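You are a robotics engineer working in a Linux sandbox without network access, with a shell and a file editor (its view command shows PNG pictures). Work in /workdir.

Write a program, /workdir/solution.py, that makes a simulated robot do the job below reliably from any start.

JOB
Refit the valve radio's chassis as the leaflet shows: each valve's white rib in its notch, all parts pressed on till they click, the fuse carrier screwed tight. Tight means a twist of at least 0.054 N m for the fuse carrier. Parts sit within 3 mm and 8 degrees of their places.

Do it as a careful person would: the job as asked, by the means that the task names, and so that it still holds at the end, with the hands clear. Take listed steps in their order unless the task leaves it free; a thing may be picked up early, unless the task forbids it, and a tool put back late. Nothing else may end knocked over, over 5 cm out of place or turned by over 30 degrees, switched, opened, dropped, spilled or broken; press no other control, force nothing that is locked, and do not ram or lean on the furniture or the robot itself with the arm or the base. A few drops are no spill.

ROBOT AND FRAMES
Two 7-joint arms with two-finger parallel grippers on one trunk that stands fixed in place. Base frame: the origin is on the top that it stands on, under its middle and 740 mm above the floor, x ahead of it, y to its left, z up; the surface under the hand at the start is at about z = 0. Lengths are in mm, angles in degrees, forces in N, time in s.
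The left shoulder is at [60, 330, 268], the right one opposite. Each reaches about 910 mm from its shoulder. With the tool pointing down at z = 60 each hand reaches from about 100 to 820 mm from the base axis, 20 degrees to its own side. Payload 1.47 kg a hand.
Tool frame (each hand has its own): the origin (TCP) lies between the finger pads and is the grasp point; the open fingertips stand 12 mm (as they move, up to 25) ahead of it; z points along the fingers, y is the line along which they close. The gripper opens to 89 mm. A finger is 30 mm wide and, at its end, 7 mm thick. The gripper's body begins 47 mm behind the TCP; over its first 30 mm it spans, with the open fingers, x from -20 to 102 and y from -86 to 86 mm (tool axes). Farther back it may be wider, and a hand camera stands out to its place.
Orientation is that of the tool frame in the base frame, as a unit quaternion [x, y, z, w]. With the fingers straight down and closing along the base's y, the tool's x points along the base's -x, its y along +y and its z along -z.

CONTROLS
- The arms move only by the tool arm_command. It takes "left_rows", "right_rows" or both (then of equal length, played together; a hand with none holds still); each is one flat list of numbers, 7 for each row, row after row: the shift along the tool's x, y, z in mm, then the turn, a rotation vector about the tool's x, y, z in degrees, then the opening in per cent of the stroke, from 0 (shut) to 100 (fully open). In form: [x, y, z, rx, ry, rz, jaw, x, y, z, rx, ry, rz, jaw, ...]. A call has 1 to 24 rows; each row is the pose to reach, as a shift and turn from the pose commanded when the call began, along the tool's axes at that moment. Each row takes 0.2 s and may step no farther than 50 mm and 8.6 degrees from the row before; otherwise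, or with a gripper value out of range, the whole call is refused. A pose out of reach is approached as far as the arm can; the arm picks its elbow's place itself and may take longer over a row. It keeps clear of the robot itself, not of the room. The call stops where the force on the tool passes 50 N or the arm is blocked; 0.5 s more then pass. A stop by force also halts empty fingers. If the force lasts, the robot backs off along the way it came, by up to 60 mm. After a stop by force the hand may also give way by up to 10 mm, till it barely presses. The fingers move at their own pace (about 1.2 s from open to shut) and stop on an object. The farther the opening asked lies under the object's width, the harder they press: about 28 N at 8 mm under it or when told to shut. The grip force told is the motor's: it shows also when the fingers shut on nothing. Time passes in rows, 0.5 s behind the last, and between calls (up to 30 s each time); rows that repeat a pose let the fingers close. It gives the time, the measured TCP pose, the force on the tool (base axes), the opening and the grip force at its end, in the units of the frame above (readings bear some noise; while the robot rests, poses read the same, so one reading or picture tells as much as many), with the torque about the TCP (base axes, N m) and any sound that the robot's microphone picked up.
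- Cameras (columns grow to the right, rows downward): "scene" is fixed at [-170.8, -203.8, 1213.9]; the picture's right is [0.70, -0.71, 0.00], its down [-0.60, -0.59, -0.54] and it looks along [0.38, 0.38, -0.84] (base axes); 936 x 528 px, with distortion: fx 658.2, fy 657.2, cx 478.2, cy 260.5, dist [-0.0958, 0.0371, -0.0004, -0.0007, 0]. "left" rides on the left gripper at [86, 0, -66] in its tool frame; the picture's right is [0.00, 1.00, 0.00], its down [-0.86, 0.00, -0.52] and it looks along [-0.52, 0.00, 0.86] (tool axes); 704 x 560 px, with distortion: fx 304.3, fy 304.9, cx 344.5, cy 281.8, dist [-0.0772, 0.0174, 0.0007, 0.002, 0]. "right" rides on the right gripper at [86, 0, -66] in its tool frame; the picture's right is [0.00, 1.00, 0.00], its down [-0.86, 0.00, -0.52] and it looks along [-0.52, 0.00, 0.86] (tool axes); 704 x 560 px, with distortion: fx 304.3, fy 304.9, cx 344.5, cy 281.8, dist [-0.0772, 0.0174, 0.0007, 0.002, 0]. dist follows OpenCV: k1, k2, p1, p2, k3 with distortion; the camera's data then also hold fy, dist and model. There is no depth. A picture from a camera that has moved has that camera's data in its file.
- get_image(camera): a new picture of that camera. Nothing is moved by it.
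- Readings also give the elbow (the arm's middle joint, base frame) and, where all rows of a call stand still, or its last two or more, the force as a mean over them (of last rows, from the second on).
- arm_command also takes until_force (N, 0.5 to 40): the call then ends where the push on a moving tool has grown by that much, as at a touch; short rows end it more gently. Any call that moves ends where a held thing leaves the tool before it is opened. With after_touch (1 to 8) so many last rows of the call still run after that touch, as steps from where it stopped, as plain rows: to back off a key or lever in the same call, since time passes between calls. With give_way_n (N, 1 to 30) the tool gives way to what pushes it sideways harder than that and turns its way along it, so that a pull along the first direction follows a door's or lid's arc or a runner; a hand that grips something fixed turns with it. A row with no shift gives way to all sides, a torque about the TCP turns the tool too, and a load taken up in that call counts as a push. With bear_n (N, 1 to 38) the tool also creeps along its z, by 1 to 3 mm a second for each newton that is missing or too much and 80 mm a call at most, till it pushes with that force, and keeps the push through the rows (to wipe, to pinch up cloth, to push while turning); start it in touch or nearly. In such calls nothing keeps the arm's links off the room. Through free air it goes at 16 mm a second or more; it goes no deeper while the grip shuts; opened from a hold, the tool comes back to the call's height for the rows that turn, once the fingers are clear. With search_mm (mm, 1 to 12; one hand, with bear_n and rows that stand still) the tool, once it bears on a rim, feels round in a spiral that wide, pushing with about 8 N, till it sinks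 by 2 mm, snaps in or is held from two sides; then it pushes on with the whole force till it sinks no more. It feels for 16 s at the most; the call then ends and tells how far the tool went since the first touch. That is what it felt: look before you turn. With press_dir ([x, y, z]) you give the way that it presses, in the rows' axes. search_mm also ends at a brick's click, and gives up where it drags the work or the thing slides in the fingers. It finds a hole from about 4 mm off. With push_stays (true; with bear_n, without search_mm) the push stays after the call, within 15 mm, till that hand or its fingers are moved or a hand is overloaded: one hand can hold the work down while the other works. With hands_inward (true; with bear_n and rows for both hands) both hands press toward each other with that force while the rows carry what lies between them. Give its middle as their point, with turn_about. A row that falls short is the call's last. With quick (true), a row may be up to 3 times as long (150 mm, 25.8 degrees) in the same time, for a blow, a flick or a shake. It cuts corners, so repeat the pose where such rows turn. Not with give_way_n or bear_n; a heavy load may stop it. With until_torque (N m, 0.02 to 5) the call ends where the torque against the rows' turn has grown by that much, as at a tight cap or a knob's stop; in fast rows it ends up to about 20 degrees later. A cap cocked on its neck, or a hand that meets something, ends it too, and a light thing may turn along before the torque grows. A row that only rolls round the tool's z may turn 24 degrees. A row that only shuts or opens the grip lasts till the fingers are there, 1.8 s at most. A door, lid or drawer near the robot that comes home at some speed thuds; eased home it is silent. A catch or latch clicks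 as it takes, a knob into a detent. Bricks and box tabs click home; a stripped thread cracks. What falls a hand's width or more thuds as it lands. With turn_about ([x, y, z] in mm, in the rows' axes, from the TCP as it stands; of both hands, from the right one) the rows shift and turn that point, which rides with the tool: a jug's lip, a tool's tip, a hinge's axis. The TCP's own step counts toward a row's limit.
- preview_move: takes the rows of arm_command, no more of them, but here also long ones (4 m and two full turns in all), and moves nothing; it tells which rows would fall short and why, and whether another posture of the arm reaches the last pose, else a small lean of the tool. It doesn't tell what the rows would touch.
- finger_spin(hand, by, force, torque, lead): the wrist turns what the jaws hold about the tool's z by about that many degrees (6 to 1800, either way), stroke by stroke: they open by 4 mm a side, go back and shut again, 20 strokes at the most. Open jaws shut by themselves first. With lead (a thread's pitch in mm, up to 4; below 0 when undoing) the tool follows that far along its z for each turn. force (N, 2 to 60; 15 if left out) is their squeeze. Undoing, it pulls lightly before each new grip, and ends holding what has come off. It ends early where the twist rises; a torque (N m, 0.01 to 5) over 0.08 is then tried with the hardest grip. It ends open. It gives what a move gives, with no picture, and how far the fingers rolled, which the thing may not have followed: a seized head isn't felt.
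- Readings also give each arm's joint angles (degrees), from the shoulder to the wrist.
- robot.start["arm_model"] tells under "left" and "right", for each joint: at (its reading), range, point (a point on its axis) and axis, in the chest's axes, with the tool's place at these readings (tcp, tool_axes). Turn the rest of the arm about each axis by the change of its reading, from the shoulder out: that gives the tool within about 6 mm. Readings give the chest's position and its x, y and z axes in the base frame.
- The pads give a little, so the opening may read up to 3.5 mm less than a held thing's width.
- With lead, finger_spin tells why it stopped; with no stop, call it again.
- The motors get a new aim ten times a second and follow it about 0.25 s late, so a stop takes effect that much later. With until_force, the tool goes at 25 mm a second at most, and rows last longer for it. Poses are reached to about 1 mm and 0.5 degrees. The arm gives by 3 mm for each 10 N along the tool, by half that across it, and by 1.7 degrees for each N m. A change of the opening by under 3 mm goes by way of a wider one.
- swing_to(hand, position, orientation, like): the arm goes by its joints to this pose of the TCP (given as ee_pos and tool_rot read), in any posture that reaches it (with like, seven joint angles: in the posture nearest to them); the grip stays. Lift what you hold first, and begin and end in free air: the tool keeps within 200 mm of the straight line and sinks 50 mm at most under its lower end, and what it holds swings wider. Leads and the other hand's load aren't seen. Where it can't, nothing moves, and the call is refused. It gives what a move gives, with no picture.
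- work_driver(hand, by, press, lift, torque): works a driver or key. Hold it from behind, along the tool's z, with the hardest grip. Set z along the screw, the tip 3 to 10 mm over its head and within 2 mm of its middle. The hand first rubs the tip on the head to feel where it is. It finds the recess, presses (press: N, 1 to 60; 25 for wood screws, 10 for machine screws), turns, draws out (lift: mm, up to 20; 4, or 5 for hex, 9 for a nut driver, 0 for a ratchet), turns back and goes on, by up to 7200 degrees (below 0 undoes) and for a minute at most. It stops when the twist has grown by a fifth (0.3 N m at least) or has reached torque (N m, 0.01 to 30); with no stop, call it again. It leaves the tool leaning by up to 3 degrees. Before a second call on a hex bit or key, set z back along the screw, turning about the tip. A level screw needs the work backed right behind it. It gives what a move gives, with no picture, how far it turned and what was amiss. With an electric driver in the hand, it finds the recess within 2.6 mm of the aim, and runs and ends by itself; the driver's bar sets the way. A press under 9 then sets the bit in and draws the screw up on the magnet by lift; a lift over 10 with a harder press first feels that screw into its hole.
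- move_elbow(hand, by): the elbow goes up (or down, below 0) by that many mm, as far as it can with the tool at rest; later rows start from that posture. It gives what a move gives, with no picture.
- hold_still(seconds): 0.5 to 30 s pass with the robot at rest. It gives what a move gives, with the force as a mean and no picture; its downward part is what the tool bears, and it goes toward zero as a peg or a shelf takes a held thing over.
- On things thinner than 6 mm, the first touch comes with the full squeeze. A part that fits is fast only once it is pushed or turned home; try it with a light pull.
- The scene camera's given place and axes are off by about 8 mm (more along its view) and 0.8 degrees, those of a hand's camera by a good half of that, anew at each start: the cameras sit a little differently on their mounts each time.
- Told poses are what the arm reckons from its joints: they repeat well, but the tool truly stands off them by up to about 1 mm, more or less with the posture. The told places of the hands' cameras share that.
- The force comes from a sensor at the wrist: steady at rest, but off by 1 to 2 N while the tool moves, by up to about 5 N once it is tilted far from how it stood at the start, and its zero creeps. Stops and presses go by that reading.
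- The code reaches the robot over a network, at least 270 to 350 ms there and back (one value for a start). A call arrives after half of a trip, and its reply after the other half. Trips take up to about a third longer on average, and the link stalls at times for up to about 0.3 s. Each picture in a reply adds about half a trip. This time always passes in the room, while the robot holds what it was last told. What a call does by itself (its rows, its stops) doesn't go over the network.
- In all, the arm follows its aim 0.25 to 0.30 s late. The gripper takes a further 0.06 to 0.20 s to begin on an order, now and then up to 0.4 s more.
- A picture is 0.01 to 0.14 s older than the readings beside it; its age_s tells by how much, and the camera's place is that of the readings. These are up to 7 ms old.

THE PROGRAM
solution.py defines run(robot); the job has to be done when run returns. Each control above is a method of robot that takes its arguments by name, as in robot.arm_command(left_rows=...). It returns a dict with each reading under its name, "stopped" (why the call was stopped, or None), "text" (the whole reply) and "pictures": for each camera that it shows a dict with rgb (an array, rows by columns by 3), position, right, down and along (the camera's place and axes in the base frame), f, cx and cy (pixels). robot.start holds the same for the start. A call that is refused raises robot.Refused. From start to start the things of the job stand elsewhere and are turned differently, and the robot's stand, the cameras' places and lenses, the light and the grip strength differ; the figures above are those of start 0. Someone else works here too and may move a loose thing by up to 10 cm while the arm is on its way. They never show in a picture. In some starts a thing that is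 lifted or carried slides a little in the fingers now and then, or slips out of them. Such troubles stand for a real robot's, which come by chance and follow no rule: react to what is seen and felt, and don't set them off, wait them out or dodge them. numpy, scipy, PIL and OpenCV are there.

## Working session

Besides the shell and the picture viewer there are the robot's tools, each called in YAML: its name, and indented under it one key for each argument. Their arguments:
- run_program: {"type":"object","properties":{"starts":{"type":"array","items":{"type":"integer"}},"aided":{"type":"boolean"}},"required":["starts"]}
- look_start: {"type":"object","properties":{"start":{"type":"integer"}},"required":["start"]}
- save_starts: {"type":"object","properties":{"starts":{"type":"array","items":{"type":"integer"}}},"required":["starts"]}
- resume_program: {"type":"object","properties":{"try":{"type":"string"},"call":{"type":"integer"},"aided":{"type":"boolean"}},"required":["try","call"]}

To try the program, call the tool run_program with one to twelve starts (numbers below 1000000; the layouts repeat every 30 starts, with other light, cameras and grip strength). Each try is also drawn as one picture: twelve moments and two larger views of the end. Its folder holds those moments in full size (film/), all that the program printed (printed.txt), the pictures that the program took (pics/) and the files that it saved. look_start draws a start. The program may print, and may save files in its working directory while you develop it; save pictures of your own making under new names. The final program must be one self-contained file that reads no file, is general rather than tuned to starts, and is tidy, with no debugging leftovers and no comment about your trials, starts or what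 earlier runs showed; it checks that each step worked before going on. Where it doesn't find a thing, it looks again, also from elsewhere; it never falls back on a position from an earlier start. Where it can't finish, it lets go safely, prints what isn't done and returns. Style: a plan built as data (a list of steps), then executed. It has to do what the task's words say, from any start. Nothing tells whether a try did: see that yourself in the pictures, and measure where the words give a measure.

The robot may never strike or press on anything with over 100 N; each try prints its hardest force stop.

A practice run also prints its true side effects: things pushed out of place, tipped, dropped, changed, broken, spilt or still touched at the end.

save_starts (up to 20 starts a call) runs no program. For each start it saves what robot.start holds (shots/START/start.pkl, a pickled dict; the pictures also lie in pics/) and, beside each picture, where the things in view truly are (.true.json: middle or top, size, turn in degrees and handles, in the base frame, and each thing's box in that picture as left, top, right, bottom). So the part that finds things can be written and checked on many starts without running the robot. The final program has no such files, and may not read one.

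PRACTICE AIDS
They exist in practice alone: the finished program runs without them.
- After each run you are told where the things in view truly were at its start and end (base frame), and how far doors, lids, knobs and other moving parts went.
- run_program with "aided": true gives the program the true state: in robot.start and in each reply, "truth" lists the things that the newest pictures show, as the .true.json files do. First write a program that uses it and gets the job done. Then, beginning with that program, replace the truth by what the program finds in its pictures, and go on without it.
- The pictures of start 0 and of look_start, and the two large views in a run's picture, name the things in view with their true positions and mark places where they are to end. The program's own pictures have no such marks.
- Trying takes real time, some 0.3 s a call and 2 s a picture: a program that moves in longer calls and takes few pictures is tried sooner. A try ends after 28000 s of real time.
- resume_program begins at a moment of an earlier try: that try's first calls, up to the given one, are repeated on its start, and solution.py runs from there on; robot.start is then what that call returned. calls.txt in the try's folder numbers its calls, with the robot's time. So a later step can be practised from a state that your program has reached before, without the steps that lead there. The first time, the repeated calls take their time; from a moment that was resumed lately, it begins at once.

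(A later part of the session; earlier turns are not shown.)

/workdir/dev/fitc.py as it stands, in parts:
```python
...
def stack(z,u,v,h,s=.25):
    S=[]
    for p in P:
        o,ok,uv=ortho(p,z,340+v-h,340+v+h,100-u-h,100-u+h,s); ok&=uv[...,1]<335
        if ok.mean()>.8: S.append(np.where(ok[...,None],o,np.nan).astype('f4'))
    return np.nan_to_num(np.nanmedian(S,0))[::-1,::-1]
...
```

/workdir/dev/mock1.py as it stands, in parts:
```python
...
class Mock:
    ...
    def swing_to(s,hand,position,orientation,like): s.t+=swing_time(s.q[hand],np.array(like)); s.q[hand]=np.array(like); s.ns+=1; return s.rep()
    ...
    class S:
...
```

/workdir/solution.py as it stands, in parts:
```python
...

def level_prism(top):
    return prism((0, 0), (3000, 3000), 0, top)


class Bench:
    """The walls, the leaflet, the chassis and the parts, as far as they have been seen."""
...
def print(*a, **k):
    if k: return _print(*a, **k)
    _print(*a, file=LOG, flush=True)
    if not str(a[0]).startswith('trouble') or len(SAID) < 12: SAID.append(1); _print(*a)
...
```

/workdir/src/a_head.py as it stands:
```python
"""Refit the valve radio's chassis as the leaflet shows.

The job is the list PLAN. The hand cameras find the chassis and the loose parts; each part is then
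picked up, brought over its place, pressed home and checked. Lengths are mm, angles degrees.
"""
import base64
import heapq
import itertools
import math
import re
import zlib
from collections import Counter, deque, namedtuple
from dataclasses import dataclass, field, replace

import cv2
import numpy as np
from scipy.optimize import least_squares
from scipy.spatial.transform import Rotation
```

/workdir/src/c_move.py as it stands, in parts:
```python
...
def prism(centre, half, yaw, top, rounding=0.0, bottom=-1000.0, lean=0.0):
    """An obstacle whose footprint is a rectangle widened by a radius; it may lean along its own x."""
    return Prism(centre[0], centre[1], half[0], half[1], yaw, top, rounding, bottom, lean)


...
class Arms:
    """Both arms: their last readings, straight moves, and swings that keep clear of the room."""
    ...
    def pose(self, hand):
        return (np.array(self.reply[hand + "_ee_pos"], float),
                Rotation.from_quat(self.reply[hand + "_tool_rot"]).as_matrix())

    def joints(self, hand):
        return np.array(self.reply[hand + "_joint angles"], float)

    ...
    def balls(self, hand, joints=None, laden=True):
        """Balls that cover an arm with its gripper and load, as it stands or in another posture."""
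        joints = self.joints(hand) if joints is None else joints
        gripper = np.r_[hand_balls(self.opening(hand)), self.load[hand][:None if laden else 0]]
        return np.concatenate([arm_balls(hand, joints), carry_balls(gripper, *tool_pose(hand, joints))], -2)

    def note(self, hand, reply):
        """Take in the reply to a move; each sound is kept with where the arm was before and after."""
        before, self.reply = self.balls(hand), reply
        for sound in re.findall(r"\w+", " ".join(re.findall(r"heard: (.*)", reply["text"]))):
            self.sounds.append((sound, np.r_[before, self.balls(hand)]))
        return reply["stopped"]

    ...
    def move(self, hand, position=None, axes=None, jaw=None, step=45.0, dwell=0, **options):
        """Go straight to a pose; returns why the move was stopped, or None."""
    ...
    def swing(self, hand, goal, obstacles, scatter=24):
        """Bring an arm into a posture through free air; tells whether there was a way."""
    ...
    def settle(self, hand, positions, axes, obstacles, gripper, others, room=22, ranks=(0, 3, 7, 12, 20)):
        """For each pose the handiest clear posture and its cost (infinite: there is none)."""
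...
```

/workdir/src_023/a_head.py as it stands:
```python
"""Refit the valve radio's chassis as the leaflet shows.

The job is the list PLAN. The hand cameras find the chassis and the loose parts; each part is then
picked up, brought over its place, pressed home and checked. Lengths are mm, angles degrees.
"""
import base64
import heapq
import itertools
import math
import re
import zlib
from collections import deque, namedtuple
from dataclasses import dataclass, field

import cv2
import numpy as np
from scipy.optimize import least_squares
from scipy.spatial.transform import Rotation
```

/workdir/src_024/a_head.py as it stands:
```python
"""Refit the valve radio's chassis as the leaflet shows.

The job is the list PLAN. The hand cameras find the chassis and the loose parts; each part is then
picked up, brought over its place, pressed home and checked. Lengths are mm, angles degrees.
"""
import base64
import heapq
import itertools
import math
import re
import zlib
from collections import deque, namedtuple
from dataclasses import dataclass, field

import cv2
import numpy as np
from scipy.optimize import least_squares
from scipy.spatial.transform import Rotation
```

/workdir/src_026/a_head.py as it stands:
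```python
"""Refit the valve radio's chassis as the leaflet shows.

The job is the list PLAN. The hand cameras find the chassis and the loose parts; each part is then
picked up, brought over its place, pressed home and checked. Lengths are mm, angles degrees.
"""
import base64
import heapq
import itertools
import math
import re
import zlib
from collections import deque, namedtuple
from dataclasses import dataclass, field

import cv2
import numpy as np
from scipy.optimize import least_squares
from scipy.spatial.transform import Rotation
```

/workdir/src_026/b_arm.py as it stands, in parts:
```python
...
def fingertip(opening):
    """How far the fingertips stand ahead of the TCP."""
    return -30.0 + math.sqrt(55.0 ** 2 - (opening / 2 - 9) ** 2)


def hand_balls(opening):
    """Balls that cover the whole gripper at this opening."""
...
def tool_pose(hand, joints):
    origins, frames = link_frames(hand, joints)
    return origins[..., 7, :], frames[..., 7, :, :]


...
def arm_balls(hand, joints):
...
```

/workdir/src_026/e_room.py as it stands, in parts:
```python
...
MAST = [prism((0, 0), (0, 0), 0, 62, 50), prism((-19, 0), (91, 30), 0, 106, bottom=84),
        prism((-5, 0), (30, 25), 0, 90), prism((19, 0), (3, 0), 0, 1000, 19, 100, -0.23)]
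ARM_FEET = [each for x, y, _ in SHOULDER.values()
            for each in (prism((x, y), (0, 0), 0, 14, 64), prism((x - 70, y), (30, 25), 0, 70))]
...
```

```bash
cd /workdir; grep -n "blocked\|was stopped\|SURVEY\|DEVIATES" runs/027_start298/log.txt | cut -c1-260; echo; cat dev/t77.py; echo; cat dev/room.json | head -c 1500; echo; cat runs/027_start298/printed.txt | head -30
```

```text
63:SURVEY 143.3 chassis [346.5 -52.4  -0.1 270.5] leaflet [515.0 -18.0   0.0] edges [731.0 534.0] True stock 311112221111131 cpu 21
200:   188 swing l 415.1  [-163.4  340.1  273.5] F [ 0.1 -0.2  0.0] M 0.01 0.02 -0.05 o 21.1 23.6 the arm was blocked (upper arm on someth the left upper arm leant on something, up to 76 N hardest press of base, trunk or arm so far: 71 N stops so far: 1 stoppe
201:trouble: the left arm's swing was stopped: stopped (left hand): the arm was blocked (upper arm on something outside); the commanded pose is now the measured one
203:   189 swing l 418.3  [-132.5  343.5  307.2] F [ 0.3 -0.2  0.1] M 0.01 0.04 -0.04 o 21.1 23.5 the arm was blocked (upper arm on someth the left upper arm leant on something, up to 73 N hardest press of base, trunk or arm so far: 72 N stops so far: 2 stoppe
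204:trouble: the left arm's swing was stopped: stopped (left hand): the arm was blocked (upper arm on something outside); the commanded pose is now the measured one
208:   192 swing l 425.2  [-89.3 267.1 272.4] F [ 0.3 -0.1  0.2] M 0.0 0.05 -0.03 o 21.1 23.9 the arm was blocked; the commanded pose  the left upper arm leant on something, up to 44 N hardest press of base, trunk or arm so far: 72 N stops so far: 3 stopped (l
209:trouble: the left arm's swing was stopped: stopped (left hand): the arm was blocked; the commanded pose is now the measured one
211:   193 swing l 428.8  [-96.0 317.7 242.1] F [ 0.4 -0.2  0.0] M 0.02 0.05 -0.02 o 21.1 24.3 the arm was blocked (upper arm on someth the left upper arm leant on something, up to 24 N hardest press of base, trunk or arm so far: 72 N stops so far: 4 stopped (
212:trouble: the left arm's swing was stopped: stopped (left hand): the arm was blocked (upper arm on something outside); the commanded pose is now the measured one
214:   194 swing l 430.2  [-95.8 316.5 242.8] F [ 0.5 -0.1  0.2] M 0.01 0.05 -0.01 o 21.1 24.0 the arm was blocked (upper arm on someth the left upper arm leant on something, up to 32 N hardest press of base, trunk or arm so far: 72 N stops so far: 5 stopped (
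215:trouble: the left arm's swing was stopped: stopped (left hand): the arm was blocked (upper arm on something outside); the commanded pose is now the measured one
217:   195 swing l 432.0  [-94.9 318.6 252.7] F [ 0.4 -0.3  0.3] M 0.02 0.04 -0.03 o 21.1 24.1 the arm was blocked (upper arm on someth the left upper arm leant on something, up to 37 N hardest press of base, trunk or arm so far: 72 N stops so far: 6 stopped (
218:trouble: the left arm's swing was stopped: stopped (left hand): the arm was blocked (upper arm on something outside); the commanded pose is now the measured one
470:   421 swing r 955.8  [ 387.4 -414.7  160.3] F [1.0 1.4 0.1] M -0.14 0.09 0.1 o 41.3 0.0  hardest press of base, trunk or arm so far: 72 N stops so far: 6 DEVIATES [ 24.1  -0.6 -24.3   0.0   0.6   0.6  -0.8]
657:   592 swing l 1294.7  [ 97.0 162.3 217.7] F [0.1 0.3 0.8] M -0.01 0.07 0.01 o 43.7 0.0 the arm was blocked (upper arm on someth the left upper arm leant on something, up to 46 N hardest press of base, trunk or arm so far: 72 N stops so far: 7 stopped (lef
658:trouble: the left arm's swing was stopped: stopped (left hand): the arm was blocked (upper arm on something outside); the commanded pose is now the measured one

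from replay import *
from mock1 import Mock
run='027_start298'
M=pickle.load(open(f'/workdir/runs/{run}/moves.pkl','rb')); R=recs(run); r=[x for x in R if x['call']==179][0]
m=Mock(28); job=Fitter(m); b=job.bench; b.chassis.state=r['state']; b.leaflet=r['leaflet']; b.edges=np.array([731,534.]); b.edge_found=True
b.loose=[Thing(KINDS[k],f,A) for k,f,A,*_ in r['loose']]; b.fitted=[Step(KINDS[k],s,None) for k,s in r['fitted']]
A=job.arms
m.q['right']=r['joints']['right']; m.op['right']=37.4
m.q['left']=[x for x in M if x[0]==182][0][5]; m.op['left']=21.1; job.arms.reply=m.rep(); print(m.q['left'])
th=min(b.stock(COILS[0]),key=lambda t:t.foot[0]); p,Rm=[x for x in M if x[0]==180][0][4]
grip=Grip((p-th.foot)@th.axes,th.axes.T@Rm,21); job.hand='left'; b.loose.remove(th); job.hold(th,grip)
way=job.planner.putting('left',grip,b.seated(PLAN[3]),like_turns(th.kind)); goal=way[1].joints; print('goal',goal)
W=A.route('left',goal,b.airspace()); print(W)
if W is not None:
  for w in W:
    for q in A.legs('left',w,b.airspace()):
        B=arm_balls('left',q); y=B[:,1]+B[:,3]; print(q,tool_pose('left',q)[0].round(),y.max().round(),y.argmax())
    m.q['left']=w; A.reply=m.rep()

{"0": {"leaf": [519.0, 347.74368758839546, -0.5], "edge": 931.7436875883955, "back": 735.0}, "1": {"leaf": [518.0, 97.926072958782, 0.0], "edge": 677.926072958782, "back": 730.0}, "2": {"leaf": [510.0, 250.2612791289219, -1.0], "edge": 734.2612791289218, "back": 726.0}, "3": {"leaf": [510.0, 72.27616033024215, -1.5], "edge": 632.2761603302422, "back": 726.0}, "4": {"leaf": [467.0, 198.5111790999046, 0.0], "edge": 782.5111790999047, "back": 679.0}, "5": {"leaf": [452.0, 124.29860204596011, -0.5], "edge": 728.2986020459601, "back": 680.0}, "6": {"leaf": [473.0, 88.25732689736529, -1.0], "edge": 632.2573268973653,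 "back": 729.0}, "7": {"leaf": [453.0, 85.83023645104224, 0.0], "edge": 681.8302364510423, "back": 685.0}, "8": {"leaf": [519.0, 100.00608933113841, 0.0], "edge": 680.0060893311384, "back": 731.0}, "9": {"leaf": [492.0, 64.32908269228551, 3.0], "edge": 632.3290826922855, "back": 720.0}, "10": {"leaf": [467.0, 199.24192814242207, 0.0], "edge": 783.241928142422, "back": 683.0}, "11": {"leaf": [520.0, 47.59260718729207, -0.5], "edge": 631.5926071872921, "back": 736.0}, "12": {"leaf": [517.0, 249.27664979281923, 0.0], "edge": 833.2766497928192, "back": 733.0}, "13": {"leaf": [468.0, 99.40999578942615, 0.0], "edge": 683.4099957894261, "back": 684.0}, "14": {"leaf": [512.0, 475.86992403039727, -3.0], "edge": 1031.8699240303972, "back": 732.0}, "15": {"leaf": [504.0, 76.72519470839899, -0.5], "edge": 632.7251947083989, "back": 732.0}, "16": {"leaf": [508.0, 40.26451827745014, 
LAID square filter can wrong [(array([ 390.6, -389.7,   15.5]), np.float64(-100.0))]
LAID screening can forgotten [(array([ 329.9, -389.3,   19.5]), np.float64(72.0))]
trouble: the left arm's swing was stopped: stopped (left hand): the arm was blocked (upper arm on something outside); the commanded pose is now the measured one
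trouble: the left arm's swing was stopped: stopped (left hand): the arm was blocked (upper arm on something outside); the commanded pose is now the measured one
trouble: the left arm's swing was stopped: stopped (left hand): the arm was blocked; the commanded pose is now the measured one
trouble: the left arm's swing was stopped: stopped (left hand): the arm was blocked (upper arm on something outside); the commanded pose is now the measured one
trouble: the left arm's swing was stopped: stopped (left hand): the arm was blocked (upper arm on something outside); the commanded pose is now the measured one
trouble: the left arm's swing was stopped: stopped (left hand): the arm was blocked (upper arm on something outside); the commanded pose is now the measured one
trouble: things round the white voltage link are not as they were
trouble: the square filter can is not seen where it was
trouble: the square filter can is not seen where it was
trouble: the square filter can is not seen where it was
20 of 20 parts are fitted
time 1508.8 cpu 144
```

```bash
cd /workdir; sed -n 175,200p runs/027_start298/log.txt | cut -c1-230; head -c 1500 runs/027_start298/calls.txt; cat dev/mock1.py | head -80
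```

```text
   165 look r chassis 51/79 [ 0.3 -0.3  0.1] target true-est no truth doubt 0.0 trust 0.0 UNSEEN cpu 0.7
== pick purple coil left [ 60.7 197.2   0.0] pitch 30 cost 27 standing
   166 swing r 366.4  [ 154.7 -685.4  391.8] F [-0.6  1.2  0.4] M -0.17 -0.08 -0.02 o 37.4 0.0 
   167 swing l 373.1  [461.6 345.1 371.2] F [ 0.0 -0.1  0.2] M 0.0 0.04 -0.01 o 88.9 0.0 
   168 swing l 376.2  [ 327.0 -147.3  224.1] F [ 0.3 -0.2  0.4] M 0.04 0.07 -0.01 o 88.9 0.0 
   169 swing l 379.2  [ 99.5  50.1 247.9] F [ 0.4 -0.2  0.2] M 0.03 0.05 0.0 o 88.9 0.1 
   170 swing l 380.5  [ 64.3 113.4 227.5] F [ 0.4 -0.1  0.2] M 0.01 0.05 0.02 o 88.9 0.1 
   171 swing l 381.9  [ 39.1 179.5 204.5] F [ 0.4 -0.1  0.4] M 0.0 0.04 0.02 o 88.9 0.1 
   172 swing l 383.3  [ 40.5 183.8 196.7] F [ 0.8 -0.3  0.4] M 0.03 0.08 0.05 o 88.9 0.0 
   173 swing l 384.6  [ 43.8 187.6 190.0] F [ 0.4 -0.2 -0.1] M 0.05 0.04 0.02 o 88.9 0.0 
   174 swing l 386.1  [ 48.5 190.1 182.1] F [ 0.4 -0.1  0.4] M 0.01 0.05 0.03 o 88.9 0.0 
   175 swing l 387.5  [ 56.3 192.3 174.6] F [ 0.3 -0.1  0.2] M 0.02 0.04 0.03 o 88.9 0.1 
   176 arm_c l 389.8  [ 56.3 192.2 174.7] F [ 0.1 -0.2  0.3] M 0.03 0.03 0.03 o 30.8 0.1 
   177 look l chassis 65/91 [0.2 0.6 0.5] target true-est no truth doubt 0.9 trust 4.0 cpu 0.3
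   178 arm_c l 393.2  [ 54.8 193.1  71.8] F [0.4 0.0 0.1] M 0.02 0.04 0.03 o 30.8 0.1 
   179 look l chassis 0/12  target true-est [2.6 1.5 0.0]  tilt 0 doubt 0.7 trust 4.0 cpu 0.4
   180 arm_c l 396.7 {'until_force': 4} [ 54.4 191.9  42.0] F [ 0.5 -0.1  0.4] M 0.0 0.08 0.04 o 30.8 0.1 
   181 arm_c l 398.5  [ 54.4 192.0  42.1] F [0.2 0.1 0.5] M -0.01 0.06 0.02 o 21.1 24.1 
   182 arm_c l 400.8  [ 54.8 192.5 175.0] F [0.4 0.5 0.5] M -0.07 0.08 0.0 o 21.1 23.9 
== fit purple coil [284.1   4.9  44.9] tcp z 86.9
   183 swing l 407.1  [-31.1 166.8 209.3] F [ 0.5 -0.1  0.2] M 0.02 0.11 0.0 o 21.1 23.7 
   184 swing l 408.5  [-119.3  185.2  263.7] F [0.4 0.1 0.0] M 0.0 0.11 -0.03 o 21.1 24.0 
   185 swing l 409.8  [-186.2  247.9  333.2] F [ 0.3 -0.4  0.0] M 0.05 0.09 -0.08 o 21.1 24.1 
   186 swing l 411.3  [-174.6  277.8  305.2] F [ 0.6 -0.3  0.2] M 0.04 0.11 -0.06 o 21.1 24.0 
   187 swing l 412.6  [-167.3  311.9  283.8] F [ 0.4 -0.2  0.1] M 0.01 0.06 -0.05 o 21.1 24.0 
   188 swing l 415.1  [-163.4  340.1  273.5] F [ 0.1 -0.2  0.0] M 0.01 0.02 -0.05 o 21.1 23.6 the arm was blocked (upper arm on someth the left upper arm leant on something, up to 76 N hardest press of base, trunk or arm so far: 7
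1 1.5 s swing_to
2 3.0 s swing_to
3 4.3 s swing_to
4 8.1 s swing_to
5 8.5 s get_image
6 12.0 s swing_to
7 12.4 s get_image
8 15.9 s swing_to
9 16.2 s get_image
10 22.6 s swing_to
11 24.9 s swing_to
12 25.3 s get_image
13 30.5 s swing_to
14 30.9 s get_image
15 35.7 s swing_to
16 36.1 s get_image
17 41.7 s swing_to
18 42.1 s get_image
19 45.8 s swing_to
20 48.2 s swing_to
21 54.1 s swing_to
22 54.5 s get_image
23 58.8 s swing_to
24 59.2 s get_image
25 64.8 s swing_to
26 65.2 s get_image
27 68.7 s swing_to
28 69.1 s get_image
29 72.7 s swing_to
30 73.0 s get_image
31 75.6 s swing_to
32 76.9 s swing_to
33 80.0 s swing_to
34 80.4 s get_image
35 84.8 s swing_to
36 85.2 s get_image
37 89.0 s swing_to
38 91.4 s swing_to
39 92.8 s swing_to
40 93.2 s get_image
41 96.6 s swing_to
42 98.8 s swing_to
43 100.1 s swing_to
44 101.4 s swing_to
45 101.9 s get_image
46 104.7 s swing_to
47 107.5 s swing_to
48 109.9 s swing_to
49 111.3 s swing_to
50 112.7 s swing_to
51 114.1 s swing_to
52 118.8 s swing_to
53 119.2 s get_image
54 123.6 s swing_to
55 124.0 s get_image
56 126.2 s swing_to
57 127.6 s swing_to
58 129.0 s swing_to
59 130.4 s swing_to
60 133.9 s swing_to
61 134.3 s get_image
62 139.0 s swing_to
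63 139.4 s get_image
64 143.3 s swing_to
65 143.7 s get_image
66 147.9 s swing_to
67 151.0 s arm_command
68 151.4 s get_image
69 154.3 s arm_command
70 154.7 s get_image
71 159.4 s arm_command
72 160.9 s arm_command
73 163.4 s arm_command
74 168.3 s swing_to
75 169.7 s swing_to
76 171.1 s swing_t"""kinematic mock with true things: feasibility of the plan on all layouts"""
from labels import *
class Mock:
    class Refused(Exception): pass
    def __init__(s,n):
        s.start=pickle.load(open(f'/workdir/shots/{n}/start.pkl','rb')); s.q={h:np.array(s.start[h+'_joint angles']) for h in HANDS}; s.t=0; s.ns=0; s.op={h:88.8 for h in HANDS}; s.job=None
    def rep(s,text=''):
        r={'text':text,'stopped':None,'time':s.t}
        for h in HANDS:
            p,R=tool_pose(h,s.q[h]); r.update({h+'_ee_pos':p,h+'_tool_rot':Rotation.from_matrix(R).as_quat(),h+'_joint angles':s.q[h],h+'_opening':s.op[h],h+'_wrist_force':[0,0,0],h+'_moment':[0,0,0]})
        return r
    def swing_to(s,hand,position,orientation,like): s.t+=swing_time(s.q[hand],np.array(like)); s.q[hand]=np.array(like); s.ns+=1; return s.rep()
    def finger_spin(s,**k): s.t+=8; return s.rep('rose to the torque')
    def arm_command(s,**k):
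        h='left' if 'left_rows' in k else 'right'; rows=np.reshape(k[h+'_rows'],(-1,7)); s.t+=.85+.2*len(rows); p,R=tool_pose(h,s.q[h])
        stop=None; text=''; d=R@rows[-1,:3]
        if k.get('until_force') and s.job.part and s.floor is not None:
            gap=s.job.held().foot[2]-s.floor
            if gap+d[2]<0: d=d*gap/-d[2]; stop='touch'; text='heard: snap'
        if length(d)>1e-6:
            q=glide(h,s.q[h],d)[-1]
            if np.isnan(q).any(): print('   glide fails',p.round(),d.round())
            else: s.q[h]=q
        o=rows[-1,6]*.888
        if abs(s.op[h]-o-12)>.01: s.op[h]=o+12 if abs(s.op[h]-o-22)<.01 and s.job.way_up is not None and length(rows[-1,:3])<1e-6 and len(rows)==1 else o
        return {**s.rep(text),'stopped':stop}
def fake(job,n):
    b=job.bench; b.chassis.state=CAL[n]['state'].copy(); r=ROOM[str(n)]; b.leaflet=r['leaf']; b.edges=np.array([r['back'],r['edge']]); b.edge_found=True; b.covered[:]=1
    b.loose=[Thing(k,f,A,1,3) for k,f,A in static_things(n)]
    class S:
        chassis_found=chassis_due=100; twisted=0
        support=staticmethod(lambda t:(1,1))
        as_told=staticmethod(lambda p:p)
    def look(hand,held=None):
        b.looks+=1; job.robot.t+=.6
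        for t in b.loose: t.seen=b.looks
        return S
    b.look=look; job.scout.find_rib=lambda t:True
def trial(n,change=None,plan=None):
    t=time.time(); m=Mock(n); job=m.job=Fitter(m); fake(job,n); log=[]; pick=job.pick; sd=job.set_down; lower=job.lower; m.floor=None
    job.scout.find=lambda kind,count:job.bench.stock(kind)[:count]
    def p2(th,h,g,st): log.append(h[0]+('%d'%round(np.degrees(np.arccos(-g.axes[2,2].clip(-1,1)))) if g.axes[2,2]>-.99 else '')+('[%.0f]'%bearing(g.position+g.axes@CAMERA) if th.kind.keyed else '')); return pick(th,h,g,st)
    def s2(near): log.append('<'+job.part.kind.name.split()[-2]+'>'); return sd(near)
    def l2(target,entry): m.floor=target.foot[2]; return lower(target,entry)
    job.pick=p2; job.set_down=s2; job.lower=l2
    if change: change(job)
    execute(job); attempt(job,job.wind_up)
    print(n,len(job.bench.fitted),'cpu %.0f sim %.0f swings %d'%(time.time()-t,m.t,m.ns),' '.join(log),flush=True)
    return job
if __name__=='__main__':
  PATIENCE=5; execute.__globals__['PATIENCE']=5
  for n in map(int,sys.argv[1:]): trial(n)
```

```bash
cd /workdir; cp -r src src_027; cat > dev/x_wall.py <<'EOF'

np.set_printoptions(precision=1, suppress=True, linewidth=200, floatmode='fixed')
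def run(robot):
    A = Arms(robot); h = 'left'
    def sw(q, h='left'):
        p, R = tool_pose(h, q)
        r = robot.swing_to(hand=h, position=p.tolist(), like=list(map(float, q)), orientation=Rotation.from_matrix(R).as_quat().tolist())
        A.note(h, r); A.aim[h] = A.pose(h); return r
    walls = [prism((1731, 0), (1000, 3000), 0, 3000), prism((0, 1549), (3000, 1000), 0, 3000), level_prism(150)] + MAST + ARM_FEET
    print(A.joints('left'), A.joints('right'))
    print(A.swing('right', np.array([-60, -20, 0, 110, 0, 90, 0.]), walls))
    R = np.array([[0, 0, 1.], [1, 0, 0], [0, 1, 0]]).T
    R = np.stack([np.array([0, 0, 1.]), np.array([1., 0, 0]), np.array([0, 1., 0])], 1)
    for z in (330, 520):
        q, c = A.settle(h, np.array([[380., 470, z]]), R[None], walls, hand_balls(88.8), A.balls('right'))
        print('wall probe', q, c, A.swing(h, q[0], walls) if np.isfinite(c[0]) else None)
        if np.isfinite(c[0]):
            A.move(h, jaw=0); print(A.move(h, A.aim[h][0] + (0, 110, 0), step=2, until_force=3), A.pose(h)[0], fingertip(0), A.reply['left_wrist_force'])
            A.move(h, A.aim[h][0] - (0, 60, 0))
    for q1, q3 in ((170, 0), (150, 0), (130, 0), (130, 40), (150, 40), (150, -40), (130, -40), (110, 0), (70, 0), (70, 40), (70, -40)):
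        q = np.array([q1, -10., q3, 100, 0, 90, 0])
        try:
            ok = A.swing(h, q, walls)
            if not ok:
                for k in np.linspace(A.joints(h), q, 6)[1:]: sw(k)
            for q2 in np.arange(-10, -90, -.25):
                q[1] = q2; q[3] = 100 + .3 * (q2 + 10); B = arm_balls(h, q); y = B[:, 1] + B[:, 3]
                last = (arm_balls(h, A.joints(h)) @ (0, 1, 0, 1)).max()
                if y.max() - last < (12 if last < 488 else 2.5): continue
                r = sw(q)
                if 'leant' in r['text'] or r['stopped'] or y.max() > 570:
                    B = arm_balls(h, A.joints(h)); y2 = B[:, 1] + B[:, 3]
                    print(q, A.joints(h), 'last %.1f asked %.1f now %.1f ball %d' % (last, y.max(), y2.max(), y2.argmax()), [l for l in r['text'].split('\n') if 'leant' in l], bool(r['stopped'])); break
            else: print(q, 'no contact', y.max())
            q[1] = -10; q[3] = 100; sw(q)
        except (robot.Refused, Trouble) as e: print(q, 'refused', str(e)[:100])
EOF
cat src/a_head.py src/b_arm.py src/c_move.py src/e_room.py > solution.py; python3 - <<'EOF'
s=open('/workdir/solution.py').read()
i=s.index('def level_prism') if 'def level_prism' in s else None
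s+="\n\ndef level_prism(top):\n    return prism((0, 0), (3000, 3000), 0, top)\n"+open('/workdir/dev/x_wall.py').read()
open('/workdir/solution.py','w').write(s)
EOF
cd dev; cat > t78.py <<'EOF'
from mock1 import *
import importlib.util
spec=importlib.util.spec_from_file_location('sol','/workdir/solution.py'); S=importlib.util.module_from_spec(spec); spec.loader.exec_module(S)
m=Mock(28); m.job=type('J',(),{'part':None,'way_up':None})(); m.floor=None
S.run(m)
EOF
OMP_NUM_THREADS=1 timeout 500 python3 t78.py
```

```text
[  36.2   18.6   10.9   92.0   -3.7   69.8 -132.1] [-67.0 -21.7  37.8 124.5  13.7  73.4 144.8]
True
wall probe [[-71.2 -94.5  79.9 154.2   1.3  45.1  78.0]] [inf] None
wall probe [[-87.8 -92.7  51.8 138.6   1.0  44.8  51.0]] [22.9] True
None [380.0 580.0 520.0] 24.258639865002145 [0, 0, 0]
[170.0 -89.8   0.0  76.1   0.0  90.0   0.0] no contact 476.75397057704146
[150.0 -80.2   0.0  78.9   0.0  90.0   0.0] [150.0 -80.2   0.0  78.9   0.0  90.0   0.0] last 567.2 asked 570.0 now 570.0 ball 27 [] False
[130.0 -59.2   0.0  85.2   0.0  90.0   0.0] [130.0 -59.2   0.0  85.2   0.0  90.0   0.0] last 568.4 asked 571.8 now 571.8 ball 19 [] False
[130.0 -43.0  40.0  90.1   0.0  90.0   0.0] [130.0 -43.0  40.0  90.1   0.0  90.0   0.0] last 568.6 asked 572.7 now 572.7 ball 27 [] False
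[150.0 -29.5  40.0  94.2   0.0  90.0   0.0] [150.0 -29.5  40.0  94.2   0.0  90.0   0.0] last 566.9 asked 570.4 now 570.4 ball 27 [] False
[150.0 -89.8 -40.0  76.1   0.0  90.0   0.0] no contact 506.12357596375006
[130.0 -70.0 -40.0  82.0   0.0  90.0   0.0] [130.0 -70.0 -40.0  82.0   0.0  90.0   0.0] last 568.8 asked 571.5 now 571.5 ball 19 [] False
[110.0 -51.8   0.0  87.5   0.0  90.0   0.0] [110.0 -51.8   0.0  87.5   0.0  90.0   0.0] last 569.2 asked 572.1 now 572.1 ball 19 [] False
[ 70.0 -46.2   0.0  89.1   0.0  90.0   0.0] [ 70.0 -46.2   0.0  89.1   0.0  90.0   0.0] last 567.2 asked 570.1 now 570.1 ball 16 [] False
[ 70.0 -52.2  40.0  87.3   0.0  90.0   0.0] [ 70.0 -52.2  40.0  87.3   0.0  90.0   0.0] last 568.0 asked 570.9 now 570.9 ball 13 [] False
[ 70.0 -33.5 -40.0  93.0   0.0  90.0   0.0] [ 70.0 -33.5 -40.0  93.0   0.0  90.0   0.0] last 568.3 asked 571.2 now 571.2 ball 16 [] False
```

```bash
cd /workdir; sed -i 's/q = np.array(\[q1, -10., q3, 100, 0, 90, 0\])/q = np.array([q1, -10., q3, 120, 0, 90, 0])/; s/q\[3\] = 100 + .3 \* (q2 + 10)/q[3] = 120 - .3 * (q2 + 10)/; s/q\[3\] = 100; sw/q[3] = 120; sw/; s/for z in (330, 520)/for z in (440, 520)/; s/((170, 0), (150, 0), (130, 0), (130, 40), (150, 40), (150, -40), (130, -40), (110, 0), (70, 0), (70, 40), (70, -40))/((170, 0), (150, 0), (130, 0), (130, 20), (150, -40), (130, -40), (110, 0), (110, -40), (70, 0), (70, 40), (50, 40), (50, 0), (30, 0), (30, 40))/' dev/x_wall.py
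sed -i "s/bool(r\['stopped'\])); break/bool(r['stopped']), A.gaps(h, q, walls[2:], hand_balls(0), A.balls('right')), A.pose(h)[0]); break/" dev/x_wall.py
mk() { cat src/a_head.py src/b_arm.py src/c_move.py src/e_room.py > solution.py; printf "\n\ndef level_prism(top):\n    return prism((0, 0), (3000, 3000), 0, top)\n" >> solution.py; cat dev/x_wall.py >> solution.py; }; mk; cd dev; OMP_NUM_THREADS=1 timeout 500 python3 t78.py
```

```text
[  36.2   18.6   10.9   92.0   -3.7   69.8 -132.1] [-67.0 -21.7  37.8 124.5  13.7  73.4 144.8]
True
wall probe [[-21.6 -30.1  35.4 140.4 -70.5  92.1 114.0]] [38.4] True
None [380.0 580.0 440.0] 24.258639865002145 [0, 0, 0]
wall probe [[-87.8 -92.7  51.8 138.6   1.0  44.8  51.0]] [19.0] True
None [380.0 580.0 520.0] 24.258639865002145 [0, 0, 0]
[170.0 -89.8   0.0 143.9   0.0  90.0   0.0] no contact 476.75397057704146
[150.0 -89.8   0.0 143.9   0.0  90.0   0.0] no contact 526.3851593841841
[130.0 -67.8   0.0 137.3   0.0  90.0   0.0] [130.0 -67.8   0.0 137.3   0.0  90.0   0.0] last 570.0 asked 572.7 now 572.7 ball 14 [] False [ 56.0 142.8 338.9] [-68.6 176.8 414.7]
[130.0 -61.5  20.0 135.4   0.0  90.0   0.0] [130.0 -61.5  20.0 135.4   0.0  90.0   0.0] last 567.7 asked 570.8 now 570.8 ball 14 [] False [ 56.0 139.3 426.9] [-134.1  218.6  394.8]
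[150.0 -89.8 -40.0 143.9   0.0  90.0   0.0] no contact 506.12357596375006
[130.0 -74.5 -40.0 139.3   0.0  90.0   0.0] [130.0 -74.5 -40.0 139.3   0.0  90.0   0.0] last 568.3 asked 571.0 now 571.0 ball 13 [] False [ 56.0 142.8 231.3] [ 47.3 118.4 377.0]
[110.0 -52.2   0.0 132.7   0.0  90.0   0.0] [110.0 -52.2   0.0 132.7   0.0  90.0   0.0] last 569.2 asked 572.2 now 572.2 ball 13 [] False [  2.3 142.8 225.0] [-22.5 103.2 391.4]
[110.0 -52.2 -40.0 132.7   0.0  90.0   0.0] [110.0 -52.2 -40.0 132.7   0.0  90.0   0.0] last 568.0 asked 570.9 now 570.9 ball 13 [] False [ 56.0 142.8 201.1] [137.6  82.3 346.0]
[ 70.0 -46.2   0.0 130.9   0.0  90.0   0.0] [ 70.0 -46.2   0.0 130.9   0.0  90.0   0.0] last 567.2 asked 570.1 now 570.1 ball 16 [] False [ 56.0 142.8 216.3] [148.0  88.3 379.0]
[ 70.0 -52.2  40.0 132.7   0.0  90.0   0.0] [ 70.0 -52.2  40.0 132.7   0.0  90.0   0.0] last 568.0 asked 570.9 now 570.9 ball 13 [] False [-34.9 125.7 207.8] [-17.6  82.3 346.0]
[ 50.0 -65.2  40.0 136.6   0.0  90.0   0.0] [ 50.0 -65.2  40.0 136.6   0.0  90.0   0.0] last 567.4 asked 570.1 now 570.1 ball 16 [] False [ 26.8 117.6 196.9] [ 72.3  98.3 365.7]
[ 50.0 -48.5   0.0 131.6   0.0  90.0   0.0] [ 50.0 -48.5   0.0 131.6   0.0  90.0   0.0] last 567.7 asked 570.9 now 570.9 ball 16 [] False [ 56.0 142.8 308.2] [221.5 137.5 383.9]
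[ 30.0 -66.8   0.0 137.0   0.0  90.0   0.0] [ 30.0 -66.8   0.0 137.0   0.0  90.0   0.0] last 569.0 asked 571.5 now 571.5 ball 16 [] False [ 56.0 142.8 412.2] [235.5 228.7 413.6]
[ 30.0 -89.8  40.0 143.9   0.0  90.0   0.0] no contact 548.1465977420783
```

```bash
cd /workdir; sed -i 's/(70, 0), (70, 40), /(70, 0), (130, 60), /; s/(150, -40), (130, -40), (110, 0)/(140, 0), (130, -40), (115, 0)/; s/((170, 0), (150, 0)/((150, 0)/' dev/x_wall.py
mk() { cat src/a_head.py src/b_arm.py src/c_move.py src/e_room.py > solution.py; printf "\n\ndef level_prism(top):\n    return prism((0, 0), (3000, 3000), 0, top)\n" >> solution.py; cat dev/x_wall.py >> solution.py; }; mk; cd dev; OMP_NUM_THREADS=1 timeout 500 python3 t78.py | cut -c1-40,80-
```

```text
[  36.2   18.6   10.9   92.0   -3.7   69.7  73.4 144.8]
True
wall probe [[-21.6 -30.1  35.4 140.4 -70
None [380.0 580.0 440.0] 24.258639865002
wall probe [[-87.8 -92.7  51.8 138.6   1
None [380.0 580.0 520.0] 24.258639865002
[150.0 -89.8   0.0 143.9   0.0  90.0   0
[130.0 -67.8   0.0 137.3   0.0  90.0   00   0.0] last 570.0 asked 572.7 now 572.7 ball 14 [] False [ 56.0 142.8 338.9] [-68.6 176.8 414.7]
[130.0 -61.5  20.0 135.4   0.0  90.0   00   0.0] last 567.7 asked 570.8 now 570.8 ball 14 [] False [ 56.0 139.3 426.9] [-134.1  218.6  394.8]
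[140.0 -89.8   0.0 143.9   0.0  90.0   0
[130.0 -74.5 -40.0 139.3   0.0  90.0   00   0.0] last 568.3 asked 571.0 now 571.0 ball 13 [] False [ 56.0 142.8 231.3] [ 47.3 118.4 377.0]
[115.0 -54.8   0.0 133.4   0.0  90.0   00   0.0] last 569.5 asked 572.2 now 572.2 ball 13 [] False [  9.7 142.8 248.7] [-39.2 117.3 396.0]
[110.0 -52.2 -40.0 132.7   0.0  90.0   00   0.0] last 568.0 asked 570.9 now 570.9 ball 13 [] False [ 56.0 142.8 201.1] [137.6  82.3 346.0]
[ 70.0 -46.2   0.0 130.9   0.0  90.0   00   0.0] last 567.2 asked 570.1 now 570.1 ball 16 [] False [ 56.0 142.8 216.3] [148.0  88.3 379.0]
[130.0 -41.2  60.0 129.4   0.0  90.0   00   0.0] last 568.8 asked 571.4 now 571.4 ball 19 [] False [ 56.0 116.3 529.9] [-226.9  349.9  278.7]
[ 50.0 -65.2  40.0 136.6   0.0  90.0   00   0.0] last 567.4 asked 570.1 now 570.1 ball 16 [] False [ 26.8 117.6 196.9] [ 72.3  98.3 365.7]
[ 50.0 -48.5   0.0 131.6   0.0  90.0   00   0.0] last 567.7 asked 570.9 now 570.9 ball 16 [] False [ 56.0 142.8 308.2] [221.5 137.5 383.9]
[ 30.0 -66.8   0.0 137.0   0.0  90.0   00   0.0] last 569.0 asked 571.5 now 571.5 ball 16 [] False [ 56.0 142.8 412.2] [235.5 228.7 413.6]
[ 30.0 -89.8  40.0 143.9   0.0  90.0   0
```

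run_program:
  starts: [298]
  aided: true

```text
start 298: the program ran to its end; ended at 479 s after 353 calls; force stops 0; side effects: none; picture: runs/028_start298/film.png
truly, at the start (base frame, mm): radio chassis middle [347.0, -52.0, 48.0], turned -89.0 degrees; red valve middle [412.0, 189.0, 38.0], turned 139.0 degrees; screening can middle [460.0, -273.0, 32.0], turned -98.0 degrees; gold valve middle [109.0, 55.0, 38.0], turned 25.0 degrees; screening can middle [147.0, -231.0, 32.0], turned -177.0 degrees; blue valve middle [178.0, 335.0, 38.0], turned 87.0 degrees; screening can middle [267.0, -329.0, 32.0], turned -27.0 degrees; square filter can middle [111.0, -29.0, 26.0], turned 111.0 degrees; square filter can middle [320.0, -429.0, 26.0], turned -92.0 degrees; black valve middle [117.0, 169.0, 48.0], turned -70.0 degrees; orange capacitor middle [155.0, -401.0, 29.0], turned -5.0 degrees; orange capacitor middle [183.0, -350.0, 29.0], turned -88.0 degrees; fuse carrier middle [202.0, 286.0, 14.0], turned 156.0 degrees; white voltage link middle [325.0, -334.0, 12.0], turned -119.0 degrees; green wave coil middle [554.0, 293.0, 18.0], turned 42.0 degrees; yellow wave coil middle [338.0, 204.0, 18.0], turned 23.0 degrees
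truly, at the end (base frame, mm): radio chassis middle [347.0, -52.0, 48.0], turned -89.0 degrees; red valve middle [412.0, 189.0, 38.0], turned 139.0 degrees; screening can middle [460.0, -273.0, 32.0], turned -98.0 degrees; gold valve middle [109.0, 55.0, 38.0], turned 25.0 degrees; screening can middle [147.0, -231.0, 32.0], turned -177.0 degrees; blue valve middle [178.0, 335.0, 38.0], turned 87.0 degrees; screening can middle [267.0, -329.0, 32.0], turned -27.0 degrees; square filter can middle [111.0, -29.0, 26.0], turned 111.0 degrees; square filter can middle [320.0, -429.0, 26.0], turned -92.0 degrees; black valve middle [117.0, 169.0, 48.0], turned -70.0 degrees; orange capacitor middle [155.0, -401.0, 29.0], turned -5.0 degrees; orange capacitor middle [183.0, -350.0, 29.0], turned -88.0 degrees; fuse carrier middle [202.0, 286.0, 14.0], turned 156.0 degrees; white voltage link middle [325.0, -334.0, 12.0], turned -119.0 degrees; green wave coil middle [554.0, 293.0, 18.0], turned 42.0 degrees; yellow wave coil middle [338.0, 204.0, 18.0], turned 23.0 degrees
5  92.1 114.0]] [38.6] True
stopped in row 6 (left hand): the force on the tool changed by as much as was asked; the commanded pose now lies on the row's line, as far along as the tool got [380.0 525.5 440.2] 24.258639865002145 [-0.3, -0.4, 0.3]
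wall probe [[-87.8 -92.7  51.8 138.6   1.0  44.8  51.0]] [18.8] True
stopped in row 6 (left hand): the force on the tool changed by as much as was asked; the commanded pose now lies on the row's line, as far along as the tool got [380.0 525.4 519.6] 24.258639865002145 [-0.1, -0.8, 0.0]
[150.0 -10.0   0.0 120.0   0.0  90.0   0.0] refused it found no way there; nothing moved
[130.0 -10.0   0.0 120.0   0.0  90.0   0.0] refused it found no way there; nothing moved
[130.0 -10.0  20.0 120.0   0.0  90.0   0.0] refused it found no way there; nothing moved
[140.0 -10.0   0.0 120.0   0.0  90.0   0.0] refused it found no way there; nothing moved
[130.0 -59.0 -40.0 134.7   0.0  90.0   0.0] [125.5 -54.3 -38.1 134.5   3.0  89.9  -4.1] last 543.9 asked 546.5 now 547.5 ball 13 ['the left upper arm leant on something, up to 35 N'] True [ 56.0 142.8 179.5] [ 47.0  81.6 353.0]
[115.0 -10.0   0.0 120.0   0.0  90.0   0.0] refused it found no way there; nothing moved
[110.0 -46.0 -40.0 130.8   0.0  90.0   0.0] [105.2 -43.1 -37.1 130.8   2.7  90.0  -3.4] last 549.0 asked 551.7 now 550.7 ball 16 ['the left forearm leant on something, up to 29 N'] False [ 56.0 142.8 182.0] [141.3  69.6 334.8]
[ 70.0 -41.8   0.0 129.5   0.0  90.0   0.0] [ 67.2 -41.6   1.9 129.6   1.3  89.8  -1.5] last 547.7 asked 551.9 now 549.6 ball 16 ['the left forearm leant on something, up to 22 N'] True [ 56.0 142.8 198.1] [151.2  75.9 367.6]
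[130.0 -10.0  60.0 120.0   0.0  90.0   0.0] refused it found no way there; nothing moved
[ 50.0 -58.5  40.0 134.6   0.0  90.0   0.0] [ 50.6 -58.0  39.8 134.5  -0.3  90.0   0.4] last 547.1 asked 550.4 now 550.2 ball 16 ['the left forearm leant on something, up to 8 N'] False [  6.8 122.2 181.4] [ 72.0  83.4 355.8]
[ 50.0 -42.5   0.0 129.8   0.0  90.0   0.0] [ 48.2 -42.6   1.0 129.8   0.9  89.9  -1.1] last 546.9 asked 551.4 now 549.0 ball 16 ['the left forearm leant on something, up to 20 N'] False [ 56.0 142.8 295.5] [231.7 125.2 370.5]
[ 30.0 -55.2   0.0 133.6   0.0  90.0   0.0] [ 29.0 -55.1   0.5 133.6   0.6  90.0  -0.7] last 549.1 asked 552.7 now 549.3 ball 16 ['the left forearm leant on something, up to 8 N'] False [ 56.0 142.8 398.6] [262.2 212.7 396.1]
[ 30.0 -89.8  40.0 143.9   0.0  90.0   0.0] no contact 548.1465977420783
```

```bash
cd /workdir; cat src/a_head.py src/b_arm.py > solution.py; cat >> solution.py <<'EOF'

np.set_printoptions(precision=1, suppress=True, linewidth=200, floatmode='fixed')
def run(robot):
    q = np.array(robot.start['left_joint angles']); B = arm_balls('left', q); y = B[:, 1] + B[:, 3]
    print(q, y.max(), y.argmax(), robot.start['left_elbow'], B[13, :3], B[14, :3])
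    print(robot.start['text'][:1500])
EOF
```

```text
(no output)
```

resume_program:
  try: "027_start298"
  call: 188
  aided: true

```text
start 298: the program ran to its end; ended at 439 s after 0 calls; force stops 0; side effects: vr coil purple is still touched; picture: runs/029_start298/film.png
truly, at the start (base frame, mm): radio chassis middle [347.0, -52.0, 48.0], turned -89.0 degrees; red valve middle [412.0, 189.0, 38.0], turned 139.0 degrees; screening can middle [460.0, -273.0, 32.0], turned -98.0 degrees; gold valve middle [109.0, 55.0, 38.0], turned 25.0 degrees; screening can middle [147.0, -231.0, 32.0], turned -177.0 degrees; blue valve middle [178.0, 335.0, 38.0], turned 87.0 degrees; screening can middle [267.0, -329.0, 32.0], turned -27.0 degrees; square filter can middle [111.0, -29.0, 26.0], turned 111.0 degrees; square filter can middle [320.0, -429.0, 26.0], turned -92.0 degrees; black valve middle [117.0, 169.0, 48.0], turned -70.0 degrees; orange capacitor middle [155.0, -401.0, 29.0], turned -5.0 degrees; orange capacitor middle [183.0, -350.0, 29.0], turned -88.0 degrees; fuse carrier middle [202.0, 286.0, 14.0], turned 156.0 degrees; white voltage link middle [325.0, -334.0, 12.0], turned -119.0 degrees; green wave coil middle [554.0, 293.0, 18.0], turned 42.0 degrees; yellow wave coil middle [338.0, 204.0, 18.0], turned 23.0 degrees
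truly, at the end (base frame, mm): radio chassis middle [347.0, -54.0, 48.0], turned -89.0 degrees; red valve middle [412.0, 189.0, 38.0], turned 139.0 degrees; screening can middle [460.0, -273.0, 32.0], turned -98.0 degrees; gold valve middle [109.0, 55.0, 38.0], turned 25.0 degrees; screening can middle [147.0, -231.0, 32.0], turned -177.0 degrees; screening can middle [330.0, -390.0, 19.0], turned 167.0 degrees; square filter can middle [111.0, -29.0, 26.0], turned 111.0 degrees; square filter can middle [390.0, -390.0, 16.0], turned 80.0 degrees; black valve middle [117.0, 169.0, 48.0], turned -70.0 degrees; silver valve middle [450.0, 424.0, 46.0], turned 111.0 degrees; orange capacitor middle [155.0, -401.0, 29.0], turned -5.0 degrees; orange capacitor middle [183.0, -350.0, 29.0], turned -88.0 degrees; fuse carrier middle [202.0, 286.0, 14.0], turned 156.0 degrees; white voltage link middle [325.0, -334.0, 12.0], turned -119.0 degrees; green wave coil middle [554.0, 293.0, 18.0], turned 42.0 degrees; yellow wave coil middle [338.0, 204.0, 18.0], turned 23.0 degrees
[152.9 -82.2 -10.3 161.9   3.6  89.3   1.8] 501.11998967301764 9 [316.0, 451.0, 358.9] [300.2 449.9 319.7] [316.5 450.8 358.5]
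time: 438.4
left_ee_pos: [-89.1, 266.3, 272.4]
left_tool_rot: [-0.263, 0.953, 0.095, -0.119]
left_wrist_force: [0.4, -0.1, 0.0]
left_moment: [0.01, 0.07, -0.02]
left_opening: 21.1
left_finger_force: 24.0
left_joint angles: [152.9, -82.2, -10.3, 161.9, 3.6, 89.3, 1.8]
left_elbow: [316.0, 451.0, 358.9]
right_ee_pos: [155.1, -685.0, 391.7]
right_tool_rot: [0.891, -0.454, 0.0, 0.001]
right_wrist_force: [-0.2, 1.1, -0.1]
right_moment: [-0.17, -0.05, 0.0]
right_opening: 37.4
right_finger_force: 0.0
right_joint angles: [-73.5, -20.1, -1.1, 110.2, -0.4, 89.8, -20.6]
right_elbow: [44.0, -281.1, 560.8]
the left upper arm leant on something, up to 30 N
chest position: [0.0, 0.1, 268.1]
chest axes: [[1.0, 0.0, 0.0], [0.0, 1.0, 0.0], [0.0, 0.0, 1.0]]
hardest press of base, trunk or arm so far: 103 N
stops so far: 3
stopped (left hand): the arm was blocked; the commanded pose is now the measured one
```

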